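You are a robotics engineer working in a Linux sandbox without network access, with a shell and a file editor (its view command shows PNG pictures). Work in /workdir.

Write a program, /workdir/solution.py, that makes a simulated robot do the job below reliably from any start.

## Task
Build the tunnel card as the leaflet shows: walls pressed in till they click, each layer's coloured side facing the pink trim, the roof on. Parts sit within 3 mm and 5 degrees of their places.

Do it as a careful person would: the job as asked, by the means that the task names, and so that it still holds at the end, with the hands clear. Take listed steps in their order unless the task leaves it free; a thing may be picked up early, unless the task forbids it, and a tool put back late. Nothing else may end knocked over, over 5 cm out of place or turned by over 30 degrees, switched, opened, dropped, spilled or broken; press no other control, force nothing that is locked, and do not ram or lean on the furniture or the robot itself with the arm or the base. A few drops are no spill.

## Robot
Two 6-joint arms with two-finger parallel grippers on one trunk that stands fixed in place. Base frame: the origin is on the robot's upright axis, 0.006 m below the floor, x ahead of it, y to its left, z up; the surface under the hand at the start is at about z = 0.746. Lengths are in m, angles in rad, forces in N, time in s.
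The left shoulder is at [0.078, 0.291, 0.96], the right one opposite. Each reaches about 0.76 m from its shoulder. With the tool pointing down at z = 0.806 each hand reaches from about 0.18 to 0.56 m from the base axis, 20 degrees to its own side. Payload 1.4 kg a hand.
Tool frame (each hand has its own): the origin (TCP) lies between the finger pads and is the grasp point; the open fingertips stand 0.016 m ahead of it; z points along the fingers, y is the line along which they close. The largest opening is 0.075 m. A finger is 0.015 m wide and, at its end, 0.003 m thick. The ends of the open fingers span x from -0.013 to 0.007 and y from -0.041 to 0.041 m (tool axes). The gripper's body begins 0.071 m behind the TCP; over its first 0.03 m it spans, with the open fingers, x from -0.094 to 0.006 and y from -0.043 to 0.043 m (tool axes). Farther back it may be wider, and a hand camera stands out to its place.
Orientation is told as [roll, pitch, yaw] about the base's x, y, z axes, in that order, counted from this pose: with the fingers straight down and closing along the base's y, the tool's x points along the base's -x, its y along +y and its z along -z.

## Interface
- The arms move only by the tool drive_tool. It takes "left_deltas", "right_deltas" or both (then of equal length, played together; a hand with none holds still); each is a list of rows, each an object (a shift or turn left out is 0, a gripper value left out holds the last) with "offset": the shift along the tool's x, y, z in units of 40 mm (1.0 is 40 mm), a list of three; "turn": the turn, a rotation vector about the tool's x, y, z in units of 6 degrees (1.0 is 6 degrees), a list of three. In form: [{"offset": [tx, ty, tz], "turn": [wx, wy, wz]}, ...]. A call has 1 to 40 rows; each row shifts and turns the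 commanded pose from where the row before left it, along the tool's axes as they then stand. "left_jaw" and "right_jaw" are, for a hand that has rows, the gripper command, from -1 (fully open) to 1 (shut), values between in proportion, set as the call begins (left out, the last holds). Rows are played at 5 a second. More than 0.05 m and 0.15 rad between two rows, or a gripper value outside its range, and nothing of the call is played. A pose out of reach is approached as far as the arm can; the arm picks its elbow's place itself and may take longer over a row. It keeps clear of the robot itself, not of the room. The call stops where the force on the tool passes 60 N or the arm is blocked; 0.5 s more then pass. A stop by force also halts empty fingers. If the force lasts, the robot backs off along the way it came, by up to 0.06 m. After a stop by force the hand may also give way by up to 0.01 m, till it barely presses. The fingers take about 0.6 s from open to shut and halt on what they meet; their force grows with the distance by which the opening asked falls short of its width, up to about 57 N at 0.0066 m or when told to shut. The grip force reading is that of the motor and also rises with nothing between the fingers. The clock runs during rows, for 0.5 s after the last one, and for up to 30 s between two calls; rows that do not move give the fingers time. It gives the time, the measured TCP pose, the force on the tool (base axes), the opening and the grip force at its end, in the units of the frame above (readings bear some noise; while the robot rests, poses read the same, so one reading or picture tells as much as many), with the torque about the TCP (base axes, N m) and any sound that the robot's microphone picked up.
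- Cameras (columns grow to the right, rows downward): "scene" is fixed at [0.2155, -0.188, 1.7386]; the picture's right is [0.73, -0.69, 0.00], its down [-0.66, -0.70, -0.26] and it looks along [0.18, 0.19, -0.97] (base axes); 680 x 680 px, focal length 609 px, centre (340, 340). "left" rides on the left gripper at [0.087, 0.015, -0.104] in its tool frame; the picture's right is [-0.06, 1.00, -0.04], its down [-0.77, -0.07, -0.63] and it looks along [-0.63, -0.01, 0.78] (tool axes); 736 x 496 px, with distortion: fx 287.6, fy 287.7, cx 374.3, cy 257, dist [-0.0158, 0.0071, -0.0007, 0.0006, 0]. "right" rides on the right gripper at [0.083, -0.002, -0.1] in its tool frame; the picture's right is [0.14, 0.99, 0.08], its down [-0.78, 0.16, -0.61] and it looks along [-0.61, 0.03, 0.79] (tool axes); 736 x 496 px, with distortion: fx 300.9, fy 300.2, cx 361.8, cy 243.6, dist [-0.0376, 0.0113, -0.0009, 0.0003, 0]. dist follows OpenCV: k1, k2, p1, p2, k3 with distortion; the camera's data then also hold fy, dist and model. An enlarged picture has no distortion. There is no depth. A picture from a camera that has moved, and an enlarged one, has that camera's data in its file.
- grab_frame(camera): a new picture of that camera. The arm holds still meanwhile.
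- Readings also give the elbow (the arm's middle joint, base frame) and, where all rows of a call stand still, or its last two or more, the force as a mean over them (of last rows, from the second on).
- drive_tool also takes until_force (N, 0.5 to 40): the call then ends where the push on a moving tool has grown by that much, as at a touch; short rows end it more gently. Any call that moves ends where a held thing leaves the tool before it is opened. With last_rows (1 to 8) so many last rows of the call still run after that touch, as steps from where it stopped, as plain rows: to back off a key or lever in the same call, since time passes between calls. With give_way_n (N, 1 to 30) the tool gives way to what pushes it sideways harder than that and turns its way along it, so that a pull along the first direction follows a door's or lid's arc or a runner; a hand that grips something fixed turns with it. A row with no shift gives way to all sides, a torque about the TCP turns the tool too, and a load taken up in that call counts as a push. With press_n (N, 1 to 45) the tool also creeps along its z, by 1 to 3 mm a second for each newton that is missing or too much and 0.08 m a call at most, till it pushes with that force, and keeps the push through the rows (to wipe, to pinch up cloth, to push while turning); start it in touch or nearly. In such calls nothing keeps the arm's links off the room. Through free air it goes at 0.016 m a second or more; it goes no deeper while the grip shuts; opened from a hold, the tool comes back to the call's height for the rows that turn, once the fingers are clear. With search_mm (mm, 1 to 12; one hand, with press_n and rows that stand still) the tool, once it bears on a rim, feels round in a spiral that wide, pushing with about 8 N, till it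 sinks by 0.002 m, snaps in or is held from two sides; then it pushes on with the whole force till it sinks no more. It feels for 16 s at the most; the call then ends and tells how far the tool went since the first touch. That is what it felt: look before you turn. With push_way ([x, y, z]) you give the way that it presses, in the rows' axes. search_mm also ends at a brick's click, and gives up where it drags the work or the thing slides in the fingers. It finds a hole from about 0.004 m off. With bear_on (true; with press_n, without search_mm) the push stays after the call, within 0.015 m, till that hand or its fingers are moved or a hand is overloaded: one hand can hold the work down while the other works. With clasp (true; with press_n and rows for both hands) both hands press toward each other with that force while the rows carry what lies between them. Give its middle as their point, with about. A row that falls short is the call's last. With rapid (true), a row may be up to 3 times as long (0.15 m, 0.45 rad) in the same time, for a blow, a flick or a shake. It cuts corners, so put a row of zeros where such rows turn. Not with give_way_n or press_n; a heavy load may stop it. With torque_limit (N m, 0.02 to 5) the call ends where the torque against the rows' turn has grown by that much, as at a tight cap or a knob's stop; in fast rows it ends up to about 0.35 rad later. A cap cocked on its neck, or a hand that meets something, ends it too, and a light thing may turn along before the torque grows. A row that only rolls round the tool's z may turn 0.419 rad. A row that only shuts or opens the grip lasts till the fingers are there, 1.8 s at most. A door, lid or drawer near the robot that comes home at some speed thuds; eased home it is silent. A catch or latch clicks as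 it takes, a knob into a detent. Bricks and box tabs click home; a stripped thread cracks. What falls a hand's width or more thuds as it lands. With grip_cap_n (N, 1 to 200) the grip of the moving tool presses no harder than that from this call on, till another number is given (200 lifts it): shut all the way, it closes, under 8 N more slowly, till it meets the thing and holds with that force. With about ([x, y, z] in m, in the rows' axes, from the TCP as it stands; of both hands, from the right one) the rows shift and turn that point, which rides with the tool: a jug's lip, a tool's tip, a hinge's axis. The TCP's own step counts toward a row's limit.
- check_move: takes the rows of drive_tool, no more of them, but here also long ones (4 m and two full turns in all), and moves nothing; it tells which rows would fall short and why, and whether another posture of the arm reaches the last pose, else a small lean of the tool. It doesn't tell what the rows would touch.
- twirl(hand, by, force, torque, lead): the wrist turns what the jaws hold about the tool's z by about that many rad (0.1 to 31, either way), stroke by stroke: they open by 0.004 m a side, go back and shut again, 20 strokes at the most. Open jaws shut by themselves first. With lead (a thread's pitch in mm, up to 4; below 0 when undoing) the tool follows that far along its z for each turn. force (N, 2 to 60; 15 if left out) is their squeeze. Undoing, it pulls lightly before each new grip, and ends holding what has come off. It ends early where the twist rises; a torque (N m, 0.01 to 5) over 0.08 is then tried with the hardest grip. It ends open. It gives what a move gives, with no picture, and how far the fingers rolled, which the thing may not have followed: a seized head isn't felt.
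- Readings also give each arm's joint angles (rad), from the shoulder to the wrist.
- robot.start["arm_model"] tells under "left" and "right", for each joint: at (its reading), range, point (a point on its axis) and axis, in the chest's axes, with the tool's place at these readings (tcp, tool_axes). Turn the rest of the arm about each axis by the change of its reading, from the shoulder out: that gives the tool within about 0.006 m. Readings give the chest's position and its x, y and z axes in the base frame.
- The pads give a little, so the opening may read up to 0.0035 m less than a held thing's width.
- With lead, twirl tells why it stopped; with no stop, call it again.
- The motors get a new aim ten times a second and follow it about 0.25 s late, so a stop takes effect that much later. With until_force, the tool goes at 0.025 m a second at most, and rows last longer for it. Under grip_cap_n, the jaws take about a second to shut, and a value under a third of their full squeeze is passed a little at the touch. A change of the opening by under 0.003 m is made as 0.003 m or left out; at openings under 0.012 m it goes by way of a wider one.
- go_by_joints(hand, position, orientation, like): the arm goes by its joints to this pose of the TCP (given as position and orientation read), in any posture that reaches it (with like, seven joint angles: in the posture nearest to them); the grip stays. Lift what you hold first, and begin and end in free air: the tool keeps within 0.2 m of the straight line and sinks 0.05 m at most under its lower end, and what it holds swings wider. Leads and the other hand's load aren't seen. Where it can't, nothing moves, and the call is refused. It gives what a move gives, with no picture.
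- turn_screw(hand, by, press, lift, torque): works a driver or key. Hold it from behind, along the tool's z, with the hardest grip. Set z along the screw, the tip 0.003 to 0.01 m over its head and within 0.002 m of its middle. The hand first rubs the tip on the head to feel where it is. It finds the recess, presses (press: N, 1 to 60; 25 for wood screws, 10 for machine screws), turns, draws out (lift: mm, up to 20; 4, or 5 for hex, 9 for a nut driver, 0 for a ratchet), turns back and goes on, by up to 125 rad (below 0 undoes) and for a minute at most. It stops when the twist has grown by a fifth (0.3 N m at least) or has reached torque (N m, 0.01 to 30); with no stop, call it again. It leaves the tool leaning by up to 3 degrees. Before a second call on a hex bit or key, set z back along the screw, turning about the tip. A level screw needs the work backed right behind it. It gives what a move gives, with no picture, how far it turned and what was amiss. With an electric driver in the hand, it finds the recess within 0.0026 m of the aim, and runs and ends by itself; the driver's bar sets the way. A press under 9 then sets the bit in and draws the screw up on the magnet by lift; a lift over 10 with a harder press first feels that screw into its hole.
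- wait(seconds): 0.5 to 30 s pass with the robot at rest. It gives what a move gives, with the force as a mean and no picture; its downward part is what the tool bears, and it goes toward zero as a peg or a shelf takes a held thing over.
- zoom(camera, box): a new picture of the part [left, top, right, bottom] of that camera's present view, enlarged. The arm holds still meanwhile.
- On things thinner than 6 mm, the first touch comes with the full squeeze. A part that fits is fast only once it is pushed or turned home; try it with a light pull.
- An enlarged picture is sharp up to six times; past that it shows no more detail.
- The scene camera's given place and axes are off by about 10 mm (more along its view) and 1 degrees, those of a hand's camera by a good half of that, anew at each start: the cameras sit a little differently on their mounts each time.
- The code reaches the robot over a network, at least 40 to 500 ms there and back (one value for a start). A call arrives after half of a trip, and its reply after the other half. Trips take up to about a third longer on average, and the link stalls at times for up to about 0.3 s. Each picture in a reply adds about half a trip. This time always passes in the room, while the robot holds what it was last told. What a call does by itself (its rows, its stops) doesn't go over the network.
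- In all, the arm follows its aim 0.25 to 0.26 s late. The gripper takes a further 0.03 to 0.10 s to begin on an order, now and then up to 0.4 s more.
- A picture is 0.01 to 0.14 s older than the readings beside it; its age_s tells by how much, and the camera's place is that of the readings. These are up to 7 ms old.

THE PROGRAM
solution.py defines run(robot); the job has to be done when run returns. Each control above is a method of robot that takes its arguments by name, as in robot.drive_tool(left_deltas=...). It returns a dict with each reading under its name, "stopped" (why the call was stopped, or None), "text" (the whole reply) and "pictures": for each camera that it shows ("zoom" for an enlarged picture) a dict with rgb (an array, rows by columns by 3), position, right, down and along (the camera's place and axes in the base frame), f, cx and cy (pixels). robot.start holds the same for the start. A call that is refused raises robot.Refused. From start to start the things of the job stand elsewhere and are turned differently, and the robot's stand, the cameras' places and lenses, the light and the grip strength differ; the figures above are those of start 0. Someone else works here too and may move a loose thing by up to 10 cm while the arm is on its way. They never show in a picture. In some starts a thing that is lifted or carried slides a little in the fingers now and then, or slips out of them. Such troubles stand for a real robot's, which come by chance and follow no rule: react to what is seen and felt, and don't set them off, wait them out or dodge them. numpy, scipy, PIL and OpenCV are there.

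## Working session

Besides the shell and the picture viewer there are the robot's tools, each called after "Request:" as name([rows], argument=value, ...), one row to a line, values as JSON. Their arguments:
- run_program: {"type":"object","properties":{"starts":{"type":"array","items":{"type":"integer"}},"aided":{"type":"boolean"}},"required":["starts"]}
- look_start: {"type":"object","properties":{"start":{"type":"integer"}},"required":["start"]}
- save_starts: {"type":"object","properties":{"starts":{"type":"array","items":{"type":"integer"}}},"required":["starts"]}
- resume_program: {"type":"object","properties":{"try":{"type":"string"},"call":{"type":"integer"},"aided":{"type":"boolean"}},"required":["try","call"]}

Start 0 reads:
time: 0.0
left_position: [0.2977, 0.1508, 0.9704]
left_orientation: [-0.007, -0.002, -0.005]
left_force: [-0.5, 0.4, 0.0]
left_wrist_torque: [0.0, -0.01, -0.02]
left_opening: 0.0749
left_grasp_force: 0.1
left_joint angles: [0.485, 0.173, 0.0, 1.674, 1.29, 1.566, 0.48]
left_elbow: [0.1179, 0.2701, 1.22]
right_position: [0.28, -0.4303, 0.97]
right_orientation: [-0.007, 0.005, -0.003]
right_force: [0.6, -0.5, 0.2]
right_wrist_torque: [-0.02, -0.02, 0.01]
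right_opening: 0.0749
right_grasp_force: 0.0
right_joint angles: [-0.454, 0.087, 0.0, 1.775, 1.281, 1.58, -0.452]
right_elbow: [0.0991, -0.3189, 1.223]
chest position: [0.0001, -0.0002, 0.96]
chest axes: [[1.0, 0.0, 0.0], [0.0, 1.0, 0.0], [0.0, 0.0, 1.0]]
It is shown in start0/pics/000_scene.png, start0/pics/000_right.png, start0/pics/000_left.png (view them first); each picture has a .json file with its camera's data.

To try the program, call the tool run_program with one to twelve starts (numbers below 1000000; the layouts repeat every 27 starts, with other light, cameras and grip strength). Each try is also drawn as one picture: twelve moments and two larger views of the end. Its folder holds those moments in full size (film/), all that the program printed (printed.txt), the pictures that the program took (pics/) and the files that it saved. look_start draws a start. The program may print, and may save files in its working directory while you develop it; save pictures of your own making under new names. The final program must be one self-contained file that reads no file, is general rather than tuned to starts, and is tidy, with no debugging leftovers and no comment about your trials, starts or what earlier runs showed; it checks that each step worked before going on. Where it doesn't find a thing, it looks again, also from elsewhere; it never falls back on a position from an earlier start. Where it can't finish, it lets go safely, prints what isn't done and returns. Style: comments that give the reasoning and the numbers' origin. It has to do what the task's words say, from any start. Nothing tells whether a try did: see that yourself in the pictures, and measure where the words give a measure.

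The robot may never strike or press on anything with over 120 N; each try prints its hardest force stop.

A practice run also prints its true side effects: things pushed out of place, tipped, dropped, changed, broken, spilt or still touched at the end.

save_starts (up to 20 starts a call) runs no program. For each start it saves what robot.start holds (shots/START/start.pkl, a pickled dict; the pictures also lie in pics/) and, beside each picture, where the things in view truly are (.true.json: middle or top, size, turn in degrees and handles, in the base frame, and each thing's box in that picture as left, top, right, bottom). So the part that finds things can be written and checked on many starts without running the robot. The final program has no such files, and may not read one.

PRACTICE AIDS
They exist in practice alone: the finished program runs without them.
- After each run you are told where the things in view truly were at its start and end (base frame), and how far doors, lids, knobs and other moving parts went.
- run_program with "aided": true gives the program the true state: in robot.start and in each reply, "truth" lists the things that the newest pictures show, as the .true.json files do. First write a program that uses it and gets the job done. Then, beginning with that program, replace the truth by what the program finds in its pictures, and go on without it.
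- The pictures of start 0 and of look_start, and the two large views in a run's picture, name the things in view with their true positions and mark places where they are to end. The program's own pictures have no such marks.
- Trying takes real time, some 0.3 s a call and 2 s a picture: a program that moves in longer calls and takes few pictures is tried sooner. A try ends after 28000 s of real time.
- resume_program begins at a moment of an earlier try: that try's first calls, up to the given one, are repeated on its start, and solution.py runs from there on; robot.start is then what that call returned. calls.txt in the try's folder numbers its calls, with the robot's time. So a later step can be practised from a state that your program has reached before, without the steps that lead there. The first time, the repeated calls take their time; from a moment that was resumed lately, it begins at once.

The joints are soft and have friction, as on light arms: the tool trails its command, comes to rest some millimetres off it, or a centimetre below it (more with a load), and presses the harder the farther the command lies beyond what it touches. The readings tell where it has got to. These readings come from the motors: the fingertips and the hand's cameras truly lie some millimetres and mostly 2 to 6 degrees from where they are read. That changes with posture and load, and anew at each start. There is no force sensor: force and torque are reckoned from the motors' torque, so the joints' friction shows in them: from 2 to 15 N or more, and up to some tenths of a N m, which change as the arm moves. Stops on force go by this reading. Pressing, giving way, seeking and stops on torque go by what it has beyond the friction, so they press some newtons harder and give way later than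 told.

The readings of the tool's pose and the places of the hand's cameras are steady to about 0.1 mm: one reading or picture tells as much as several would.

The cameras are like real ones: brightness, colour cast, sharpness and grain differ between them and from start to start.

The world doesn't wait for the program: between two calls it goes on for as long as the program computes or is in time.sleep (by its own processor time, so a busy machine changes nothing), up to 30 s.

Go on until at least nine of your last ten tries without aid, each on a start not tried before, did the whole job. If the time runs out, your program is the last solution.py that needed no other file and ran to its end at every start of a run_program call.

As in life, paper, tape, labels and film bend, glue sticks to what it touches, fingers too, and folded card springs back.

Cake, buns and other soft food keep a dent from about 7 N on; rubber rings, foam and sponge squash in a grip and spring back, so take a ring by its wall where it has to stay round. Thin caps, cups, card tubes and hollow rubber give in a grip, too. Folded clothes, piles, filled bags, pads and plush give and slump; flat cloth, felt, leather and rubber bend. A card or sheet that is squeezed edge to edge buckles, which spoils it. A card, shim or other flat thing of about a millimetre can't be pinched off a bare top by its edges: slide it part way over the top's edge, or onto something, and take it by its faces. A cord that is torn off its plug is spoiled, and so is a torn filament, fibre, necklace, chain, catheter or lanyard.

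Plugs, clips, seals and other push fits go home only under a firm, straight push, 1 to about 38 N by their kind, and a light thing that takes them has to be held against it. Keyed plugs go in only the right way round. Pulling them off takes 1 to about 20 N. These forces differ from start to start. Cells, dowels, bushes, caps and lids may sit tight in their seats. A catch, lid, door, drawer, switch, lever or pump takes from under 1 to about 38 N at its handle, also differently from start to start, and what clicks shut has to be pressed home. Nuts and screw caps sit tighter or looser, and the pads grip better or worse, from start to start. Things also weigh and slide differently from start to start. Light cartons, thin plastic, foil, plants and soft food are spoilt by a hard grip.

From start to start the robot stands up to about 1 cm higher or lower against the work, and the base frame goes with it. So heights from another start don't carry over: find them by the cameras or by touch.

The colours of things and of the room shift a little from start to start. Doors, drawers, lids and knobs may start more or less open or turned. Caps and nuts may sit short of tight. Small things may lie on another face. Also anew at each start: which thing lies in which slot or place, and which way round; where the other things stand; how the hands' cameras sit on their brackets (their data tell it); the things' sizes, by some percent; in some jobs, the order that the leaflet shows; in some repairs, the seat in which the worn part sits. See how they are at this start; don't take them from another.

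```bash
cd /workdir && ls -laR . | head -50 && cat start0/pics/*.json; nproc; free -g
```

```text
.:
total 16
drwxr-xr-x  4 agent agent 4096 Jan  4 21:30 .
drwxr-xr-x 22 root  root  4096 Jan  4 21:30 ..
drwxr-xr-x  2 agent agent 4096 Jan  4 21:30 pics
drwxr-xr-x  3 agent agent 4096 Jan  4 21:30 start0

./pics:
total 8
drwxr-xr-x 2 agent agent 4096 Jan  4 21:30 .
drwxr-xr-x 4 agent agent 4096 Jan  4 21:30 ..

./start0:
total 12
drwxr-xr-x 3 agent agent 4096 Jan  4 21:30 .
drwxr-xr-x 4 agent agent 4096 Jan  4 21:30 ..
drwxr-xr-x 2 agent agent 4096 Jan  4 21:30 pics

./start0/pics:
total 1560
drwxr-xr-x 2 agent agent   4096 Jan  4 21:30 .
drwxr-xr-x 3 agent agent   4096 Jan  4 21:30 ..
-rw-r--r-- 1 agent agent    275 Jan  1  1970 000_left.json
-rw-r--r-- 1 agent agent 475212 Jan  1  1970 000_left.png
-rw-r--r-- 1 agent agent    279 Jan  1  1970 000_right.json
-rw-r--r-- 1 agent agent 421787 Jan  1  1970 000_right.png
-rw-r--r-- 1 agent agent    198 Jan  1  1970 000_scene.json
-rw-r--r-- 1 agent agent 673508 Jan  1  1970 000_scene.png
{"position": [0.2099, 0.1671, 1.0748], "right": [0.064, 0.9974, 0.0323], "down": [0.7715, -0.0699, 0.6324], "along": [0.633, -0.0156, -0.774], "f": 287.6, "cx": 374.3, "cy": 257.0, "fy": 287.7, "dist": [-0.0158, 0.0071, -0.0007, 0.0006, 0], "model": "radial", "age_s": 0.098}{"position": [0.1987, -0.4308, 1.0709], "right": [-0.1416, 0.9867, -0.0806], "down": [0.7823, 0.1614, 0.6017], "along": [0.6067, 0.0222, -0.7946], "f": 300.9, "cx": 361.8, "cy": 243.6, "fy": 300.2, "dist": [-0.0376, 0.0113, -0.0009, 0.0003, 0], "model": "radial", "age_s": 0.066}{"position": [0.2155, -0.188, 1.7386], "right": [0.7274, -0.6862, 0.0], "down": [-0.6627, -0.7025, -0.2596], "along": [0.1781, 0.1888, -0.9657], "f": 608.7, "cx": 340.0, "cy": 340.0, "age_s": 0.072}2
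               total        used        free      shared  buff/cache   available
Mem:               3           0           3           0           0           3
Swap:              0           0           0
```

View /workdir/start0/pics/000_scene.png

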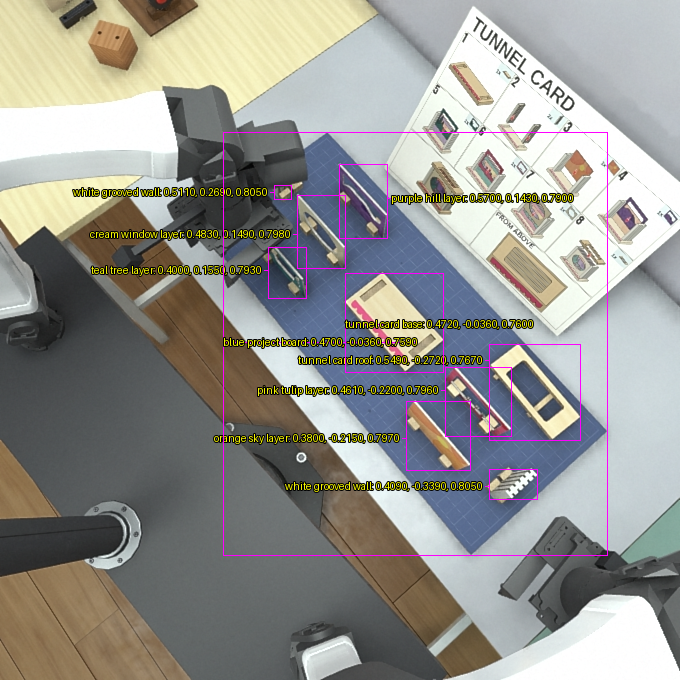

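View /workdir/start0/pics/000_right.png

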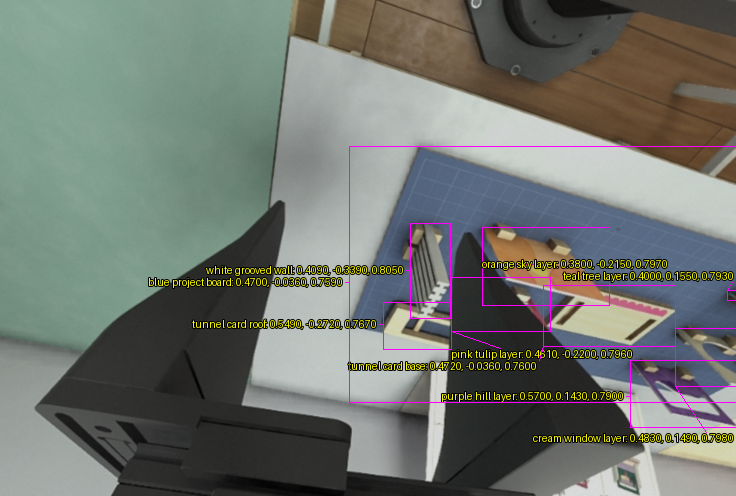

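View /workdir/start0/pics/000_left.png

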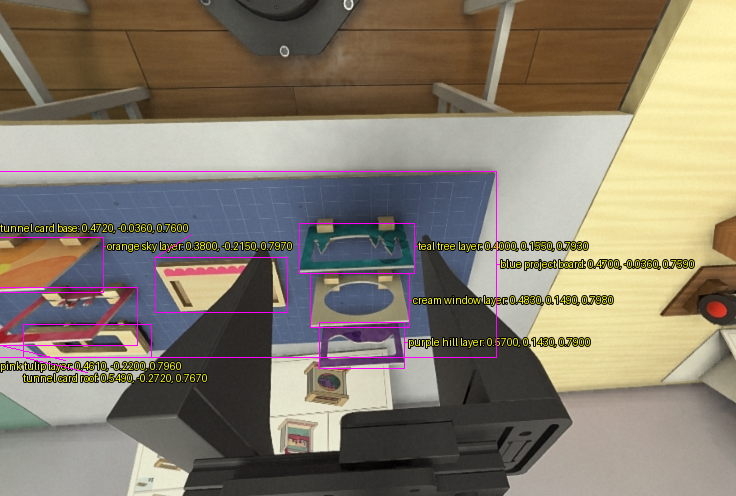

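Request:
save_starts(starts=[0,1,2,3,4,5,6,7,8,9,10,11,12,13,14,15,16,17,18,19])

```text
shots/0: start.pkl, pics/000_scene.true.json, pics/000_right.true.json, pics/000_left.true.json
shots/1: start.pkl, pics/000_scene.true.json, pics/000_right.true.json, pics/000_left.true.json
shots/2: start.pkl, pics/000_scene.true.json, pics/000_right.true.json, pics/000_left.true.json
shots/3: start.pkl, pics/000_scene.true.json, pics/000_right.true.json, pics/000_left.true.json
shots/4: start.pkl, pics/000_scene.true.json, pics/000_right.true.json, pics/000_left.true.json
shots/5: start.pkl, pics/000_scene.true.json, pics/000_right.true.json, pics/000_left.true.json
shots/6: start.pkl, pics/000_scene.true.json, pics/000_right.true.json, pics/000_left.true.json
shots/7: start.pkl, pics/000_scene.true.json, pics/000_right.true.json, pics/000_left.true.json
shots/8: start.pkl, pics/000_scene.true.json, pics/000_right.true.json, pics/000_left.true.json
shots/9: start.pkl, pics/000_scene.true.json, pics/000_right.true.json, pics/000_left.true.json
shots/10: start.pkl, pics/000_scene.true.json, pics/000_right.true.json, pics/000_left.true.json
shots/11: start.pkl, pics/000_scene.true.json, pics/000_right.true.json, pics/000_left.true.json
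shots/12: start.pkl, pics/000_scene.true.json, pics/000_right.true.json, pics/000_left.true.json
shots/13: start.pkl, pics/000_scene.true.json, pics/000_right.true.json, pics/000_left.true.json
shots/14: start.pkl, pics/000_scene.true.json, pics/000_right.true.json, pics/000_left.true.json
shots/15: start.pkl, pics/000_scene.true.json, pics/000_right.true.json, pics/000_left.true.json
shots/16: start.pkl, pics/000_scene.true.json, pics/000_right.true.json, pics/000_left.true.json
shots/17: start.pkl, pics/000_scene.true.json, pics/000_right.true.json, pics/000_left.true.json
shots/18: start.pkl, pics/000_scene.true.json, pics/000_right.true.json, pics/000_left.true.json
shots/19: start.pkl, pics/000_scene.true.json, pics/000_right.true.json, pics/000_left.true.json
```

Request:
look_start(start=1)

```text
time: 0.0
left_position: [0.3083, 0.2486, 1.0022]
left_orientation: [0.005, -0.003, -0.002]
left_force: [-0.9, 0.1, -0.3]
left_wrist_torque: [-0.04, -0.05, 0.0]
left_opening: 0.075
left_grasp_force: 0.1
left_joint angles: [0.178, 0.094, 0.0, 1.639, 1.407, 1.576, 0.175]
left_elbow: [0.104, 0.292, 1.2231]
right_position: [0.2931, -0.4072, 0.9542]
right_orientation: [-0.005, 0.005, -0.006]
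right_force: [1.0, -0.4, -0.5]
right_wrist_torque: [-0.03, 0.01, 0.04]
right_opening: 0.075
right_grasp_force: 0.1
right_joint angles: [-0.367, 0.103, 0.0, 1.82, 1.22, 1.578, -0.361]
right_elbow: [0.104, -0.3169, 1.2231]
chest position: [0.0001, -0.0, 0.96]
chest axes: [[1.0, 0.0002, 0.0], [-0.0002, 1.0, 0.0], [0.0, 0.0, 1.0]]
pictures: runs/002_start1/pics/000_scene.png, runs/002_start1/pics/000_right.png, runs/002_start1/pics/000_left.png
```

```bash
cd /workdir && ls shots/0 shots/0/pics runs/* runs/*/*; python3 -c "
import json
print(json.dumps(json.load(open('shots/0/pics/000_scene.true.json')),indent=None).replace('}, {','},\n{'))
import pickle
s=pickle.load(open('shots/0/start.pkl','rb'))
for k,v in s.items():
    if k!='pictures': print(k,':',v)
for k,v in s['pictures'].items(): print(k,{a:(b if a!='rgb' else b.shape) for a,b in v.items()})
"; python3 -V; pip list 2>/dev/null
```

```text
runs/002_start1:
pics

runs/002_start1/pics:
000_left.json
000_left.png
000_right.json
000_right.png
000_scene.json
000_scene.png

shots/0:
pics
start.pkl

shots/0/pics:
000_left.json
000_left.png
000_left.true.json
000_right.json
000_right.png
000_right.true.json
000_scene.json
000_scene.png
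000_scene.true.json
{"time_s": 0.0, "things": [{"name": "orange sky layer", "centre": [0.38, -0.215, 0.797], "size": [0.118, 0.003, 0.088], "yaw": -94.0, "tilt": 2, "foot_top_z": [0.753, 0.841], "box": [406, 401, 470, 470]},
{"name": "purple hill layer", "centre": [0.57, 0.143, 0.79], "size": [0.118, 0.003, 0.088], "yaw": -94.0, "tilt": 0, "foot_top_z": [0.736, 0.845], "box": [339, 164, 387, 238]},
{"name": "teal tree layer", "centre": [0.4, 0.155, 0.793], "size": [0.118, 0.003, 0.088], "yaw": -94.0, "tilt": 0, "foot_top_z": [0.74, 0.845], "box": [268, 247, 306, 298]},
{"name": "pink tulip layer", "centre": [0.461, -0.22, 0.796], "size": [0.118, 0.003, 0.088], "yaw": -94.0, "tilt": 0, "foot_top_z": [0.747, 0.845], "box": [445, 367, 511, 436]},
{"name": "cream window layer", "centre": [0.483, 0.149, 0.798], "size": [0.118, 0.003, 0.088], "yaw": -94.0, "tilt": 1, "foot_top_z": [0.747, 0.85], "box": [297, 195, 345, 268]},
{"name": "tunnel card roof", "centre": [0.549, -0.272, 0.767], "size": [0.146, 0.057, 0.012], "yaw": 83.0, "tilt": 0, "foot_top_z": [0.762, 0.773], "box": [489, 344, 580, 440]},
{"name": "white grooved wall", "centre": [0.511, 0.269, 0.805], "size": [0.012, 0.049, 0.102], "yaw": 86.0, "tilt": 0, "foot_top_z": [0.754, 0.856], "box": [274, 185, 291, 199]},
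{"name": "white grooved wall", "centre": [0.409, -0.339, 0.805], "size": [0.012, 0.049, 0.102], "yaw": 86.0, "tilt": 0, "foot_top_z": [0.754, 0.856], "box": [489, 469, 537, 499]},
{"name": "tunnel card base", "centre": [0.472, -0.036, 0.76], "size": [0.152, 0.082, 0.012], "yaw": -94.0, "tilt": 0, "foot_top_z": [0.754, 0.765], "box": [345, 273, 443, 372]},
{"name": "blue project board", "centre": [0.47, -0.036, 0.759], "size": [0.701, 0.292, 0.025], "yaw": -94.0, "tilt": 0, "foot_top_z": [0.746, 0.771], "box": [223, 132, 607, 555]}]}
stopped : None
text : time: 0.0
left_position: [0.2977, 0.1508, 0.9704]
left_orientation: [-0.007, -0.002, -0.005]
left_force: [-0.5, 0.4, 0.0]
left_wrist_torque: [0.0, -0.01, -0.02]
left_opening: 0.0749
left_grasp_force: 0.1
left_joint angles: [0.485, 0.173, 0.0, 1.674, 1.29, 1.566, 0.48]
left_elbow: [0.1179, 0.2701, 1.22]
right_position: [0.28, -0.4303, 0.97]
right_orientation: [-0.007, 0.005, -0.003]
right_force: [0.6, -0.5, 0.2]
right_wrist_torque: [-0.02, -0.02, 0.01]
right_opening: 0.0749
right_grasp_force: 0.0
right_joint angles: [-0.454, 0.087, 0.0, 1.775, 1.281, 1.58, -0.452]
right_elbow: [0.0991, -0.3189, 1.223]
chest position: [0.0001, -0.0002, 0.96]
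chest axes: [[1.0, 0.0, 0.0], [0.0, 1.0, 0.0], [0.0, 0.0, 1.0]]
time : 0.0
left_position : [0.2977, 0.1508, 0.9704]
left_orientation : [-0.007, -0.002, -0.005]
left_force : [-0.5, 0.4, 0.0]
left_wrist_torque : [0.0, -0.01, -0.02]
left_opening : 0.0749
left_grasp_force : 0.1
left_joint angles : [0.485, 0.173, 0.0, 1.674, 1.29, 1.566, 0.48]
left_elbow : [0.1179, 0.2701, 1.22]
right_position : [0.28, -0.4303, 0.97]
right_orientation : [-0.007, 0.005, -0.003]
right_force : [0.6, -0.5, 0.2]
right_wrist_torque : [-0.02, -0.02, 0.01]
right_opening : 0.0749
right_grasp_force : 0.0
right_joint angles : [-0.454, 0.087, 0.0, 1.775, 1.281, 1.58, -0.452]
right_elbow : [0.0991, -0.3189, 1.223]
chest position : [0.0001, -0.0002, 0.96]
chest axes : [[1.0, 0.0, 0.0], [0.0, 1.0, 0.0], [0.0, 0.0, 1.0]]
arm_model : {'left': {'at': [0.48433, 0.17261, 0.0, 1.67464, 1.2891, 1.56504, 0.47962], 'range': [[-2.58309, 3.01942], [-1.53589, 2.05949], [0.0, 0.0], [0.03491, 3.05433], [-1.53589, 1.53589], [0.03491, 3.10669], [-2.05949, 2.05949]], 'point': [[0.06, 0.3, -0.0409], [0.0777, 0.2907, 0.0], [0.0777, 0.2907, 0.0], [0.1178, 0.2695, 0.2601], [0.3409, 0.1522, 0.2509], [0.3762, 0.1336, 0.1771], [0.3413, 0.1517, 0.1416]], 'axis': [[0.0, 0.0, -1.0], [0.4657, 0.885, 0.0], [0.0, 0.0, 0.0], [0.4657, 0.885, 0.0], [0.4657, 0.885, 0.0], [0.885, -0.4657, 0.0053], [-0.002, 0.0076, 1.0]], 'slides': [False, False, False, False, False, False, False], 'tcp': [0.2976, 0.1509, 0.0105], 'tool_axes': [[-1.0, 0.0048, -0.002], [0.0048, 1.0, -0.0076], [0.002, -0.0076, -1.0]]}, 'right': {'at': [-0.45448, 0.08674, 0.0, 1.7757, 1.28072, 1.5797, -0.45134], 'range': [[-2.58309, 3.01942], [-1.53589, 2.05949], [0.0, 0.0], [0.03491, 3.05433], [-1.53589, 1.53589], [0.03491, 3.10669], [-2.05949, 2.05949]], 'point': [[0.06, -0.3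, -0.0409], [0.078, -0.3088, 0.0], [0.078, -0.3088, 0.0], [0.0985, -0.3188, 0.263], [0.3249, -0.4294, 0.25], [0.3602, -0.4467, 0.176], [0.3246, -0.4296, 0.1407]], 'axis': [[0.0, 0.0, 1.0], [0.439, 0.8985, 0.0], [0.0, 0.0, 0.0], [0.439, 0.8985, 0.0], [0.439, 0.8985, 0.0], [-0.8985, 0.439, 0.0015], [-0.0053, -0.0074, -1.0]], 'slides': [False, False, False, False, False, False, False], 'tcp': [0.2799, -0.4304, 0.01], 'tool_axes': [[-1.0, 0.0032, 0.0053], [0.0031, 1.0, -0.0074], [-0.0053, -0.0074, -1.0]]}}
scene {'position': array([ 0.2155, -0.188 ,  1.7386]), 'right': array([ 0.7274, -0.6862,  0.    ]), 'down': array([-0.6627, -0.7025, -0.2596]), 'along': array([ 0.1781,  0.1888, -0.9657]), 'f': 608.7, 'cx': 340.0, 'cy': 340.0, 'age_s': 0.072, 'rgb': (680, 680, 3)}
right {'position': array([ 0.1987, -0.4308,  1.0709]), 'right': array([-0.1416,  0.9867, -0.0806]), 'down': array([0.7823, 0.1614, 0.6017]), 'along': array([ 0.6067,  0.0222, -0.7946]), 'f': 300.9, 'cx': 361.8, 'cy': 243.6, 'fy': 300.2, 'dist': array([-0.0376,  0.0113, -0.0009,  0.0003,  0.    ]), 'model': 'radial', 'age_s': 0.066, 'rgb': (496, 736, 3)}
left {'position': array([0.2099, 0.1671, 1.0748]), 'right': array([0.064 , 0.9974, 0.0323]), 'down': array([ 0.7715, -0.0699,  0.6324]), 'along': array([ 0.633 , -0.0156, -0.774 ]), 'f': 287.6, 'cx': 374.3, 'cy': 257.0, 'fy': 287.7, 'dist': array([-0.0158,  0.0071, -0.0007,  0.0006,  0.    ]), 'model': 'radial', 'age_s': 0.098, 'rgb': (496, 736, 3)}
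Python 3.13.15
```

View /workdir/runs/002_start1/pics/000_scene.png

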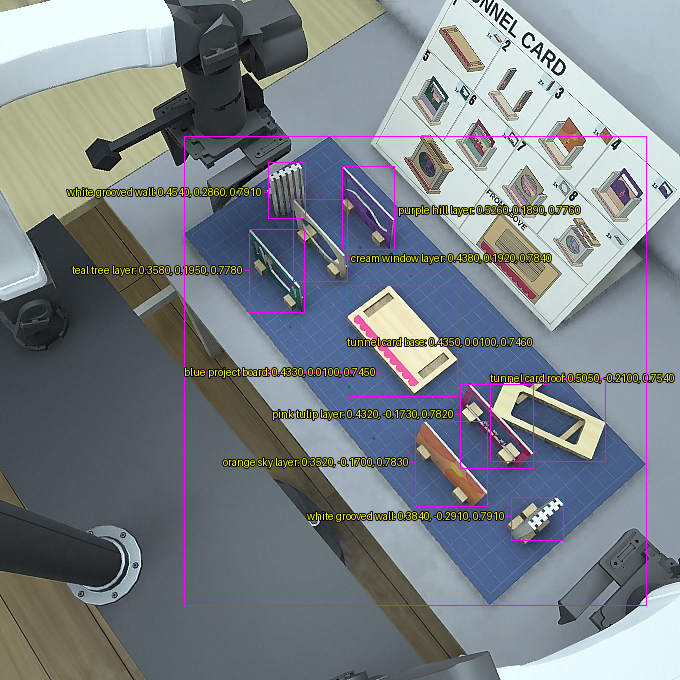

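Request:
save_starts(starts=[20,21,22,23,24,25,26,27,28,29,30,31,32,33,34,35,36,37,38,39])

```text
shots/20: start.pkl, pics/000_scene.true.json, pics/000_right.true.json, pics/000_left.true.json
shots/21: start.pkl, pics/000_scene.true.json, pics/000_right.true.json, pics/000_left.true.json
shots/22: start.pkl, pics/000_scene.true.json, pics/000_right.true.json, pics/000_left.true.json
shots/23: start.pkl, pics/000_scene.true.json, pics/000_right.true.json, pics/000_left.true.json
shots/24: start.pkl, pics/000_scene.true.json, pics/000_right.true.json, pics/000_left.true.json
shots/25: start.pkl, pics/000_scene.true.json, pics/000_right.true.json, pics/000_left.true.json
shots/26: start.pkl, pics/000_scene.true.json, pics/000_right.true.json, pics/000_left.true.json
shots/27: start.pkl, pics/000_scene.true.json, pics/000_right.true.json, pics/000_left.true.json
shots/28: start.pkl, pics/000_scene.true.json, pics/000_right.true.json, pics/000_left.true.json
shots/29: start.pkl, pics/000_scene.true.json, pics/000_right.true.json, pics/000_left.true.json
shots/30: start.pkl, pics/000_scene.true.json, pics/000_right.true.json, pics/000_left.true.json
shots/31: start.pkl, pics/000_scene.true.json, pics/000_right.true.json, pics/000_left.true.json
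shots/32: start.pkl, pics/000_scene.true.json, pics/000_right.true.json, pics/000_left.true.json
shots/33: start.pkl, pics/000_scene.true.json, pics/000_right.true.json, pics/000_left.true.json
shots/34: start.pkl, pics/000_scene.true.json, pics/000_right.true.json, pics/000_left.true.json
shots/35: start.pkl, pics/000_scene.true.json, pics/000_right.true.json, pics/000_left.true.json
shots/36: start.pkl, pics/000_scene.true.json, pics/000_right.true.json, pics/000_left.true.json
shots/37: start.pkl, pics/000_scene.true.json, pics/000_right.true.json, pics/000_left.true.json
shots/38: start.pkl, pics/000_scene.true.json, pics/000_right.true.json, pics/000_left.true.json
shots/39: start.pkl, pics/000_scene.true.json, pics/000_right.true.json, pics/000_left.true.json
```

```bash
cd /workdir && cat > tab.py <<'E'
import json,sys,numpy as np,pickle
for s in range(40):
    T={}
    for c in ['scene','left','right']:
        for t in json.load(open(f'shots/{s}/pics/000_{c}.true.json'))['things']:
            T[(t['name'],tuple(t['centre']))]=t
    b=[t for t in T.values() if 'base' in t['name']][0]
    bd=[t for t in T.values() if 'board' in t['name']][0]
    a=np.radians(bd['yaw']+90); R=np.array([[np.cos(a),np.sin(a),0],[-np.sin(a),np.cos(a),0],[0,0,1]])
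    print(s,'base',b['centre'],b['size'],b['yaw'],'board',bd['centre'],bd['size'],bd['yaw'])
    for t in sorted(T.values(),key=lambda t:t['name']):
        if t is b or t is bd: continue
        print('    ',t['name'][:14].ljust(14),np.round(R@(np.array(t['centre'])-b['centre'])*1000).astype(int),t['size'],t['yaw']-bd['yaw'],t['tilt'],[k for k in t if k not in('name','centre','size','yaw','tilt','foot_top_z','box')])
E
python3 tab.py > tab.txt; head -120 tab.txt; grep base tab.txt
```

```text
0 base [0.472, -0.036, 0.76] [0.152, 0.082, 0.012] -94.0 board [0.47, -0.036, 0.759] [0.701, 0.292, 0.025] -94.0
     cream window l [ -2 185  38] [0.118, 0.003, 0.088] 0.0 1 []
     orange sky lay [ -79 -185   37] [0.118, 0.003, 0.088] 0.0 2 []
     pink tulip lay [   2 -184   36] [0.118, 0.003, 0.088] 0.0 0 []
     purple hill la [ 85 185  30] [0.118, 0.003, 0.088] 0.0 0 []
     teal tree laye [-85 186  33] [0.118, 0.003, 0.088] 0.0 0 []
     tunnel card ro [  93 -230    7] [0.146, 0.057, 0.012] 177.0 0 []
     white grooved  [ 18 307  45] [0.012, 0.049, 0.102] 180.0 0 []
     white grooved  [ -42 -307   45] [0.012, 0.049, 0.102] 180.0 0 []
1 base [0.435, 0.01, 0.746] [0.15, 0.081, 0.012] -92.0 board [0.433, 0.01, 0.745] [0.692, 0.288, 0.025] -92.0
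     cream window l [ -3 182  38] [0.116, 0.003, 0.086] 0.0 3 []
     orange sky lay [ -77 -183   37] [0.116, 0.003, 0.086] 0.0 3 []
     pink tulip lay [   3 -183   36] [0.116, 0.003, 0.086] 0.0 0 []
     purple hill la [ 85 182  30] [0.116, 0.003, 0.086] 0.0 0 []
     teal tree laye [-83 182  32] [0.116, 0.003, 0.086] 0.0 0 []
     tunnel card ro [  78 -217    8] [0.144, 0.057, 0.012] 205.0 0 []
     white grooved  [  9 276  45] [0.012, 0.048, 0.101] 169.0 0 []
     white grooved  [ -40 -303   45] [0.012, 0.048, 0.101] 180.0 0 []
2 base [0.438, -0.04, 0.761] [0.152, 0.082, 0.012] -93.0 board [0.436, -0.04, 0.76] [0.702, 0.292, 0.025] -93.0
     cream window l [  0 185  38] [0.118, 0.003, 0.088] 0.0 3 []
     orange sky lay [ -78 -185   38] [0.118, 0.003, 0.088] 0.0 2 []
     pink tulip lay [   3 -185   36] [0.118, 0.003, 0.088] 0.0 0 []
     purple hill la [ 86 185  30] [0.118, 0.003, 0.088] 0.0 0 []
     teal tree laye [-85 186  33] [0.118, 0.003, 0.088] 0.0 0 []
     tunnel card ro [  90 -215    8] [0.146, 0.058, 0.012] 0.0 0 []
     white grooved  [ 18 306  45] [0.012, 0.049, 0.102] 180.0 0 []
     white grooved  [ -41 -308   45] [0.012, 0.049, 0.102] 180.0 0 []
3 base [0.453, -0.052, 0.755] [0.154, 0.083, 0.012] -84.0 board [0.451, -0.052, 0.754] [0.712, 0.297, 0.026] -84.0
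     cream window l [ -1 188  39] [0.12, 0.003, 0.089] 0.0 0 []
     orange sky lay [ -83 -187   39] [0.12, 0.003, 0.089] 0.0 0 []
     pink tulip lay [   1 -187   37] [0.12, 0.003, 0.089] 0.0 0 []
     purple hill la [ 87 188  31] [0.12, 0.003, 0.089] 0.0 0 []
     teal tree laye [-86 189  34] [0.12, 0.003, 0.089] 0.0 0 []
     tunnel card ro [  91 -218    8] [0.148, 0.058, 0.012] 0.0 0 []
     white grooved  [  4 338  46] [0.012, 0.049, 0.104] 174.0 0 []
     white grooved  [ -44 -311   46] [0.012, 0.049, 0.104] 180.0 0 []
4 base [0.41, -0.033, 0.751] [0.145, 0.078, 0.011] -97.0 board [0.408, -0.033, 0.75] [0.669, 0.279, 0.024] -97.0
     cream window l [ -2 176  37] [0.112, 0.003, 0.084] 0.0 1 []
     orange sky lay [ -74 -177   36] [0.112, 0.003, 0.084] 0.0 1 []
     pink tulip lay [   5 -177   35] [0.112, 0.003, 0.084] 0.0 0 []
     purple hill la [ 80 177  29] [0.112, 0.003, 0.084] 0.0 0 []
     teal tree laye [-82 175  32] [0.112, 0.003, 0.084] 0.0 0 []
     tunnel card le [287  59 120] [0.42, 0.193, 0.265] 2.0 0 []
     tunnel card ro [  88 -204    8] [0.139, 0.055, 0.011] 0.0 0 []
     white grooved  [ 15 292  43] [0.011, 0.046, 0.098] 180.0 0 []
     white grooved  [ -36 -294   43] [0.011, 0.046, 0.098] 180.0 0 []
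5 base [0.434, -0.087, 0.754] [0.154, 0.083, 0.012] -87.0 board [0.432, -0.087, 0.753] [0.712, 0.297, 0.026] -87.0
     beech feed blo [-69 777  13] [0.06, 0.054, 0.053] 35.0 0 []
     black bearing  [-66 861  -5] [0.017, 0.075, 0.017] 4.0 0 []
     black hand whe [ 69 763  30] [0.052, 0.052, 0.019] 1.0 90 []
     cream window l [ -2 188  40] [0.12, 0.003, 0.089] 0.0 0 []
     orange sky lay [ -78 -188   39] [0.12, 0.003, 0.089] 0.0 3 []
     pink tulip lay [   4 -187   38] [0.12, 0.003, 0.089] 0.0 0 []
     purple hill la [ 86 189  31] [0.12, 0.003, 0.089] 0.0 0 []
     silver bearing [-66 911   6] [0.017, 0.075, 0.039] 1.0 0 []
     teal tree laye [-87 188  34] [0.12, 0.003, 0.089] 0.0 0 []
     tunnel card le [271   2 119] [0.42, 0.193, 0.265] -3.0 0 []
     tunnel card ro [  86 -242    8] [0.148, 0.058, 0.012] 187.0 0 []
     white grooved  [ 16 312  46] [0.012, 0.049, 0.104] 180.0 0 []
     white grooved  [ -40 -311   46] [0.012, 0.049, 0.104] 180.0 0 []
6 base [0.452, -0.036, 0.758] [0.152, 0.082, 0.012] -94.0 board [0.45, -0.036, 0.757] [0.703, 0.293, 0.025] -94.0
     cream window l [ -5 185  38] [0.118, 0.003, 0.088] 0.0 3 []
     orange sky lay [ -81 -186   38] [0.118, 0.003, 0.088] 0.0 3 []
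     pink tulip lay [   4 -185   36] [0.118, 0.003, 0.088] 0.0 0 []
     purple hill la [ 84 186  30] [0.118, 0.003, 0.088] 0.0 0 []
     teal tree laye [-86 185  33] [0.118, 0.003, 0.088] 0.0 0 []
     tunnel card le [266 -37 119] [0.42, 0.193, 0.265] -1.0 0 []
     tunnel card ro [  92 -214    7] [0.146, 0.058, 0.012] 0.0 0 []
     white grooved  [ 16 308  45] [0.012, 0.049, 0.102] 180.0 0 []
     white grooved  [ -40 -308   45] [0.012, 0.049, 0.102] 180.0 0 []
7 base [0.457, -0.153, 0.754] [0.148, 0.08, 0.011] -93.0 board [0.456, -0.153, 0.753] [0.685, 0.285, 0.025] -93.0
     beech feed blo [-59 736  14] [0.062, 0.055, 0.054] -40.0 0 []
     black bearing  [-67 861  -5] [0.017, 0.076, 0.017] 4.0 0 []
     black hand whe [ 68 761  31] [0.053, 0.053, 0.019] 1.0 90 []
     cream window l [ -3 180  38] [0.115, 0.003, 0.086] 0.0 2 []
     orange sky lay [ -78 -181   37] [0.115, 0.003, 0.086] 0.0 2 []
     pink tulip lay [   4 -181   36] [0.115, 0.003, 0.086] 0.0 0 []
     purple hill la [ 83 182  30] [0.115, 0.003, 0.086] 0.0 0 []
     silver bearing [-68 911   7] [0.017, 0.076, 0.04] 1.0 0 []
     teal tree laye [-84 180  32] [0.115, 0.003, 0.086] 0.0 0 []
     tunnel card le [276  15 119] [0.42, 0.193, 0.265] -2.0 0 []
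     tunnel card ro [  90 -209    8] [0.143, 0.056, 0.011] 0.0 0 []
     white grooved  [ 29 300  44] [0.011, 0.048, 0.1] 181.0 0 []
     white grooved  [ -51 -277   44] [0.011, 0.048, 0.1] 181.0 0 []
8 base [0.496, -0.124, 0.758] [0.156, 0.084, 0.012] -92.0 board [0.494, -0.124, 0.757] [0.719, 0.3, 0.026] -92.0
     cream window l [ -1 190  40] [0.121, 0.003, 0.09] -1.0 0 []
     orange sky lay [ -84 -189   39] [0.121, 0.003, 0.09] 0.0 0 []
     pink tulip lay [   1 -190   38] [0.121, 0.003, 0.09] 0.0 0 []
     purple hill la [ 89 189  32] [0.121, 0.003, 0.09] 0.0 0 []
     teal tree laye [-86 191  34] [0.121, 0.003, 0.09] 0.0 0 []
     tunnel card ro [ 101 -218    8] [0.15, 0.059, 0.012] -37.0 0 []
     white grooved  [ 20 315  47] [0.012, 0.05, 0.105] 180.0 0 []
     white grooved  [ -45 -315   47] [0.012, 0.05, 0.105] 180.0 0 []
9 base [0.503, 0.017, 0.76] [0.151, 0.081, 0.012] -85.0 board [0.501, 0.016, 0.759] [0.696, 0.29, 0.025] -85.0
     cream window l [ -5 183  39] [0.117, 0.003, 0.087] 0.0 3 []
     orange sky lay [ -80 -185   38] [0.117, 0.003, 0.087] 0.0 3 []
     pink tulip lay [   3 -184   37] [0.117, 0.003, 0.087] 0.0 0 []
     purple hill la [ 84 183  31] [0.117, 0.003, 0.087] 0.0 0 []
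     teal tree laye [-85 183  33] [0.117, 0.003, 0.087] 0.0 0 []
     tunnel card ro [  85 -224    8] [0.145, 0.057, 0.012] -34.0 7 []
     white grooved  [ -2 279  45] [0.012, 0.048, 0.101] 178.0 0 []
     white grooved  [ -40 -305   45] [0.012, 0.048, 0.101] 180.0 0 []
0 base [0.472, -0.036, 0.76] [0.152, 0.082, 0.012] -94.0 board [0.47, -0.036, 0.759] [0.701, 0.292, 0.025] -94.0
1 base [0.435, 0.01, 0.746] [0.15, 0.081, 0.012] -92.0 board [0.433, 0.01, 0.745] [0.692, 0.288, 0.025] -92.0
2 base [0.438, -0.04, 0.761] [0.152, 0.082, 0.012] -93.0 board [0.436, -0.04, 0.76] [0.702, 0.292, 0.025] -93.0
3 base [0.453, -0.052, 0.755] [0.154, 0.083, 0.012] -84.0 board [0.451, -0.052, 0.754] [0.712, 0.297, 0.026] -84.0
4 base [0.41, -0.033, 0.751] [0.145, 0.078, 0.011] -97.0 board [0.408, -0.033, 0.75] [0.669, 0.279, 0.024] -97.0
5 base [0.434, -0.087, 0.754] [0.154, 0.083, 0.012] -87.0 board [0.432, -0.087, 0.753] [0.712, 0.297, 0.026] -87.0
6 base [0.452, -0.036, 0.758] [0.152, 0.082, 0.012] -94.0 board [0.45, -0.036, 0.757] [0.703, 0.293, 0.025] -94.0
7 base [0.457, -0.153, 0.754] [0.148, 0.08, 0.011] -93.0 board [0.456, -0.153, 0.753] [0.685, 0.285, 0.025] -93.0
8 base [0.496, -0.124, 0.758] [0.156, 0.084, 0.012] -92.0 board [0.494, -0.124, 0.757] [0.719, 0.3, 0.026] -92.0
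9 base [0.503, 0.017, 0.76] [0.151, 0.081, 0.012] -85.0 board [0.501, 0.016, 0.759] [0.696, 0.29, 0.025] -85.0Traceback (most recent call last):
  File "/workdir/tab.py", line 7, in <module>
    b=[t for t in T.values() if 'base' in t['name']][0]
      ~~~~~~~~~~~~~~~~~~~~~~~~~~~~~~~~~~~~~~~~~~~~~~^^^
IndexError: list index out of range
```

```bash
cd /workdir && cat > tab.py <<'E'
import json,sys,numpy as np,pickle
for s in range(40):
    T={}
    for c in ['scene','left','right']:
        for t in json.load(open(f'shots/{s}/pics/000_{c}.true.json'))['things']:
            T[(t['name'],tuple(t['centre']))]=t
    st=pickle.load(open(f'shots/{s}/start.pkl','rb'))
    bd=[t for t in T.values() if 'project board' in t['name']][0]
    a=np.radians(bd['yaw']+90); R=np.array([[np.cos(a),np.sin(a),0],[-np.sin(a),np.cos(a),0],[0,0,1]])
    sc=bd['size'][0]/0.701
    out=f"{s} {bd['centre']} s={sc:.3f} y={bd['yaw']+90:.0f} |"
    for t in sorted(T.values(),key=lambda t:t['name']):
        if t is bd : continue
        n=t['name']
        p=np.round(R@(np.array(t['centre'])-bd['centre'])*1000/sc).astype(int)
        if 'layer' in n: out+=f" {n[:3]}({p[0]},{p[1]},{t['yaw']-bd['yaw']:.0f})" if (abs(t['yaw']-bd['yaw'])>1 or s<2 or (n[:3],np.sign(p[1]),round(p[0]/85)) not in [('cre',1,0),('ora',-1,-1),('pin',-1,0),('pur',1,1),('tea',1,-1)]) else ''
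        elif 'wall' in n or 'roof' in n or 'leaf' in n or 'base' in n: out+=f" {n.split()[-1]}({p[0]},{p[1]},{t['yaw']-bd['yaw']:.0f},t{t['tilt']})"
    print(out)
E
python3 tab.py; python3 -c "
import cv2,numpy as np,scipy
print(cv2.__version__,np.__version__,scipy.__version__)
ims=[cv2.resize(cv2.imread(f'shots/{s}/pics/000_scene.png'),(400,400),interpolation=cv2.INTER_AREA) for s in range(2,14)]
cv2.imwrite('m.png',np.vstack([np.hstack(ims[i*4:i*4+4]) for i in range(3)]))
"
```

```text
0 [0.47, -0.036, 0.759] s=1.000 y=-4 | cre(0,185,0) ora(-77,-185,0) pin(4,-184,0) pur(87,186,0) tea(-83,186,0) base(2,0,0,t0) roof(95,-230,177,t0) wall(20,307,180,t0) wall(-40,-307,180,t0)
1 [0.433, 0.01, 0.745] s=0.987 y=-2 | cre(-1,184,0) ora(-76,-185,0) pin(5,-185,0) pur(88,185,0) tea(-82,185,0) base(2,0,0,t0) roof(81,-220,205,t0) wall(12,280,169,t0) wall(-39,-306,180,t0)
2 [0.436, -0.04, 0.76] s=1.001 y=-3 | base(2,0,0,t0) roof(92,-214,0,t0) wall(20,306,180,t0) wall(-39,-307,180,t0)
3 [0.451, -0.052, 0.754] s=1.016 y=6 | base(2,0,0,t0) roof(91,-215,0,t0) wall(6,333,174,t0) wall(-41,-307,180,t0)
4 [0.408, -0.033, 0.75] s=0.954 y=-7 | base(2,0,0,t0) leaflet(303,63,2,t0) roof(95,-213,0,t0) wall(17,306,180,t0) wall(-36,-307,180,t0)
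5 [0.432, -0.087, 0.753] s=1.016 y=3 | base(2,0,0,t0) leaflet(269,2,-3,t0) roof(87,-238,187,t0) wall(18,307,180,t0) wall(-38,-307,180,t0)
6 [0.45, -0.036, 0.757] s=1.003 y=-4 | base(2,0,0,t0) leaflet(267,-36,-1,t0) roof(94,-213,0,t0) wall(18,307,180,t0) wall(-38,-307,180,t0)
7 [0.456, -0.153, 0.753] s=0.977 y=-3 | base(1,0,0,t0) leaflet(283,16,-2,t0) roof(93,-213,0,t0) wall(31,307,181,t0) wall(-51,-283,181,t0)
8 [0.494, -0.124, 0.757] s=1.026 y=-2 | base(2,0,0,t0) roof(100,-212,-37,t0) wall(21,307,180,t0) wall(-42,-307,180,t0)
9 [0.501, 0.016, 0.759] s=0.993 y=5 | base(2,1,0,t0) roof(87,-225,-34,t7) wall(0,282,178,t0) wall(-38,-306,180,t0)
4.12.0 2.3.5 1.16.1Traceback (most recent call last):
  File "/workdir/tab.py", line 8, in <module>
    bd=[t for t in T.values() if 'project board' in t['name']][0]
       ~~~~~~~~~~~~~~~~~~~~~~~~~~~~~~~~~~~~~~~~~~~~~~~~~~~~~~~^^^
IndexError: list index out of range
```

View /workdir/m.png

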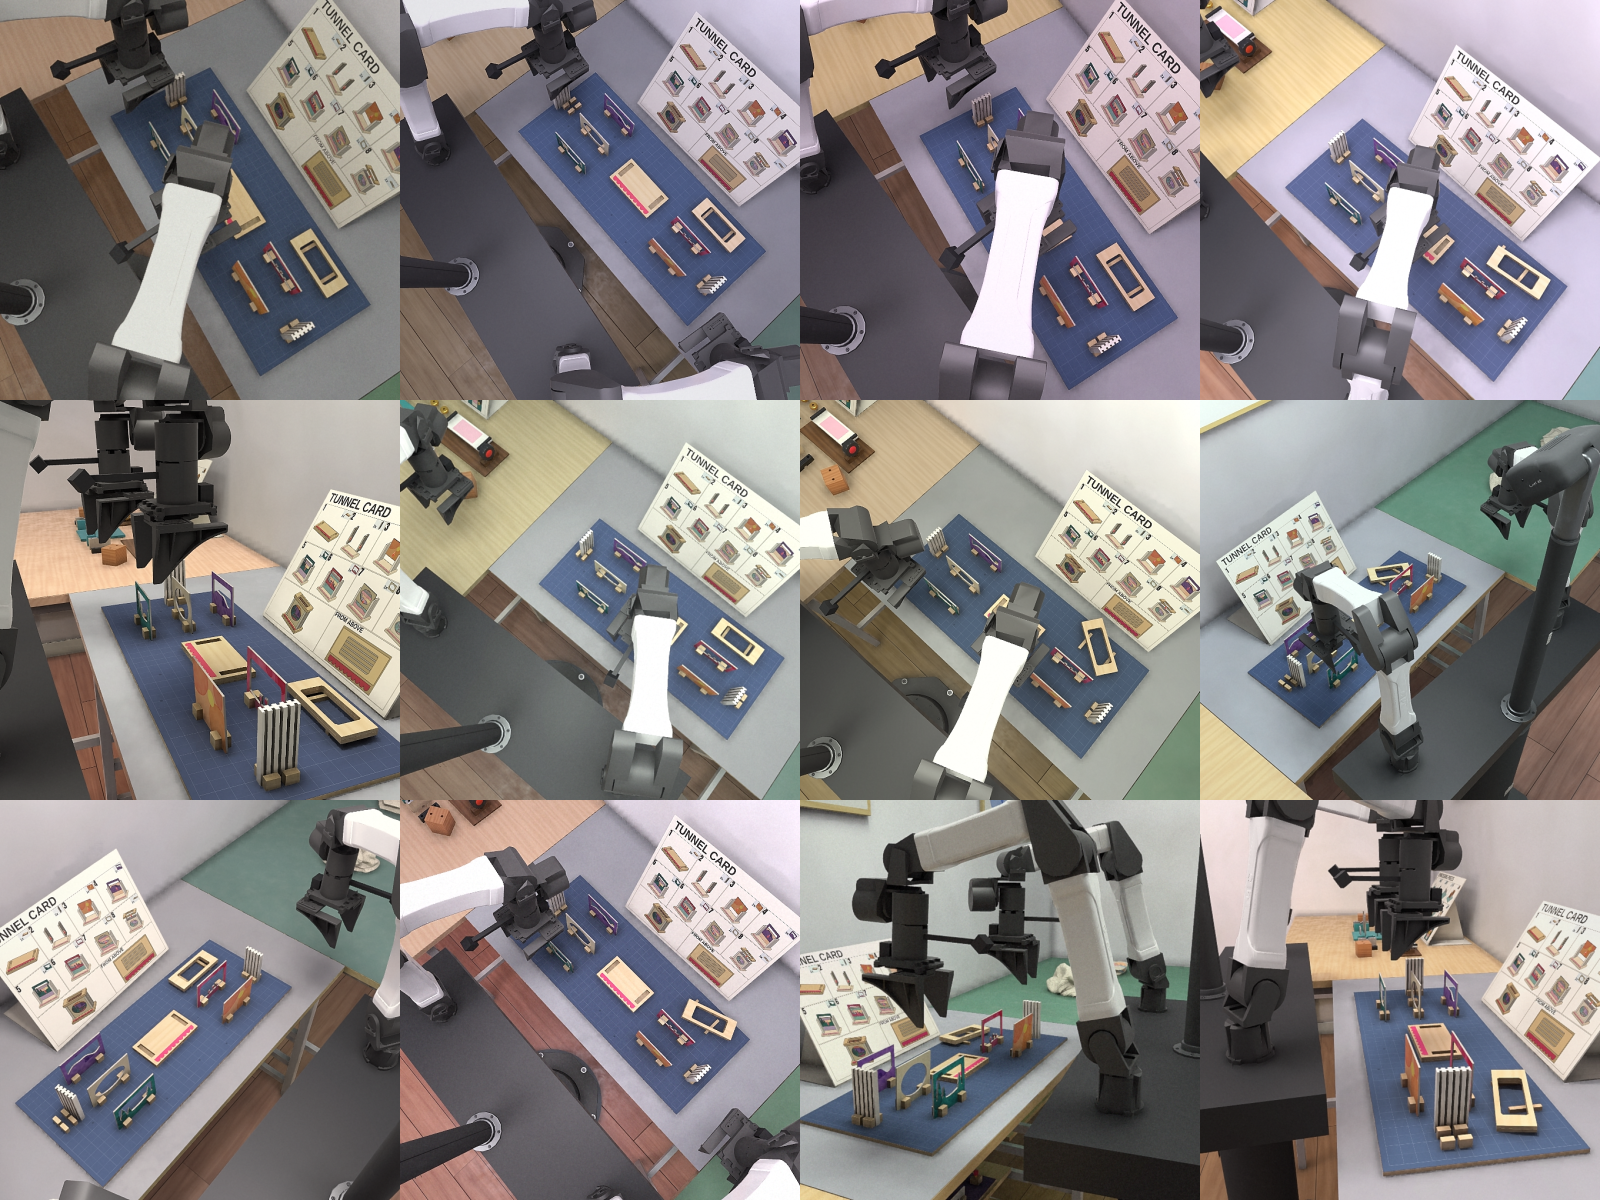

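```bash
cd /workdir && for s in 10 11 12 13 14 15 16; do python3 -c "
import json
print($s,[t['name'] for t in json.load(open('shots/$s/pics/000_scene.true.json'))['things']])"; done; cat shots/10/pics/000_scene.true.json
```

```text
10 ['orange sky layer', 'purple hill layer', 'teal tree layer', 'pink tulip layer', 'cream window layer', 'tunnel card roof', 'white grooved wall', 'white grooved wall', 'beech feed block', 'black hand wheel', 'black bearing clamp', 'silver bearing block']
11 ['orange sky layer', 'purple hill layer', 'teal tree layer', 'pink tulip layer', 'cream window layer', 'tunnel card roof', 'white grooved wall', 'white grooved wall', 'tunnel card base', 'blue project board']
12 ['orange sky layer', 'purple hill layer', 'teal tree layer', 'pink tulip layer', 'cream window layer', 'tunnel card roof', 'white grooved wall', 'white grooved wall', 'tunnel card base', 'blue project board', 'tunnel card leaflet']
13 ['orange sky layer', 'purple hill layer', 'teal tree layer', 'pink tulip layer', 'cream window layer', 'tunnel card roof', 'white grooved wall', 'white grooved wall', 'tunnel card base', 'blue project board', 'tunnel card leaflet']
14 ['orange sky layer', 'purple hill layer', 'teal tree layer', 'pink tulip layer', 'cream window layer', 'tunnel card roof', 'white grooved wall', 'white grooved wall', 'tunnel card base', 'blue project board', 'beech feed block', 'black bearing clamp']
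15 ['orange sky layer', 'purple hill layer', 'teal tree layer', 'pink tulip layer', 'cream window layer', 'tunnel card roof', 'white grooved wall', 'white grooved wall', 'beech feed block', 'black hand wheel', 'black bearing clamp', 'silver bearing block', 'parts rest']
16 ['orange sky layer', 'purple hill layer', 'teal tree layer', 'pink tulip layer', 'cream window layer', 'tunnel card roof', 'white grooved wall', 'white grooved wall', 'beech feed block']
{"time_s": 0.0, "things": [{"name": "orange sky layer", "centre": [0.403, -0.275, 0.792], "size": [0.112, 0.003, 0.083], "yaw": -90.0, "tilt": 1, "foot_top_z": [0.75, 0.834], "box": [377, 298, 430, 381]}, {"name": "purple hill layer", "centre": [0.56, 0.076, 0.785], "size": [0.112, 0.003, 0.083], "yaw": -90.0, "tilt": 0, "foot_top_z": [0.733, 0.837], "box": [100, 394, 179, 485]}, {"name": "teal tree layer", "centre": [0.399, 0.076, 0.788], "size": [0.112, 0.003, 0.083], "yaw": -90.0, "tilt": 0, "foot_top_z": [0.738, 0.837], "box": [192, 464, 266, 561]}, {"name": "pink tulip layer", "centre": [0.482, -0.275, 0.791], "size": [0.112, 0.003, 0.083], "yaw": -90.0, "tilt": 0, "foot_top_z": [0.745, 0.837], "box": [335, 273, 385, 353]}, {"name": "cream window layer", "centre": [0.476, 0.076, 0.793], "size": [0.112, 0.003, 0.083], "yaw": -90.0, "tilt": 2, "foot_top_z": [0.744, 0.842], "box": [147, 431, 222, 523]}, {"name": "tunnel card roof", "centre": [0.565, -0.303, 0.764], "size": [0.138, 0.054, 0.011], "yaw": 90.0, "tilt": 0, "foot_top_z": [0.758, 0.769], "box": [286, 255, 371, 326]}, {"name": "white grooved wall", "centre": [0.496, 0.166, 0.799], "size": [0.011, 0.046, 0.097], "yaw": 98.0, "tilt": 0, "foot_top_z": [0.751, 0.848], "box": [93, 483, 145, 545]}, {"name": "white grooved wall", "centre": [0.441, -0.39, 0.799], "size":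 [0.011, 0.046, 0.097], "yaw": 90.0, "tilt": 0, "foot_top_z": [0.751, 0.848], "box": [414, 248, 448, 310]}, {"name": "beech feed block", "centre": [0.453, 0.705, 0.77], "size": [0.06, 0.054, 0.053], "yaw": -48.0, "tilt": 0, "foot_top_z": [0.743, 0.796]}, {"name": "black hand wheel", "centre": [0.552, 0.663, 0.787], "size": [0.052, 0.052, 0.019], "yaw": -92.0, "tilt": 90, "foot_top_z": [0.761, 0.812]}, {"name": "black bearing clamp", "centre": [0.417, 0.761, 0.752], "size": [0.017, 0.075, 0.017], "yaw": -87.0, "tilt": 0, "foot_top_z": [0.743, 0.76]}, {"name": "silver bearing block", "centre": [0.417, 0.811, 0.763], "size": [0.017, 0.075, 0.039], "yaw": -90.0, "tilt": 0, "foot_top_z": [0.743, 0.782]}]}
```

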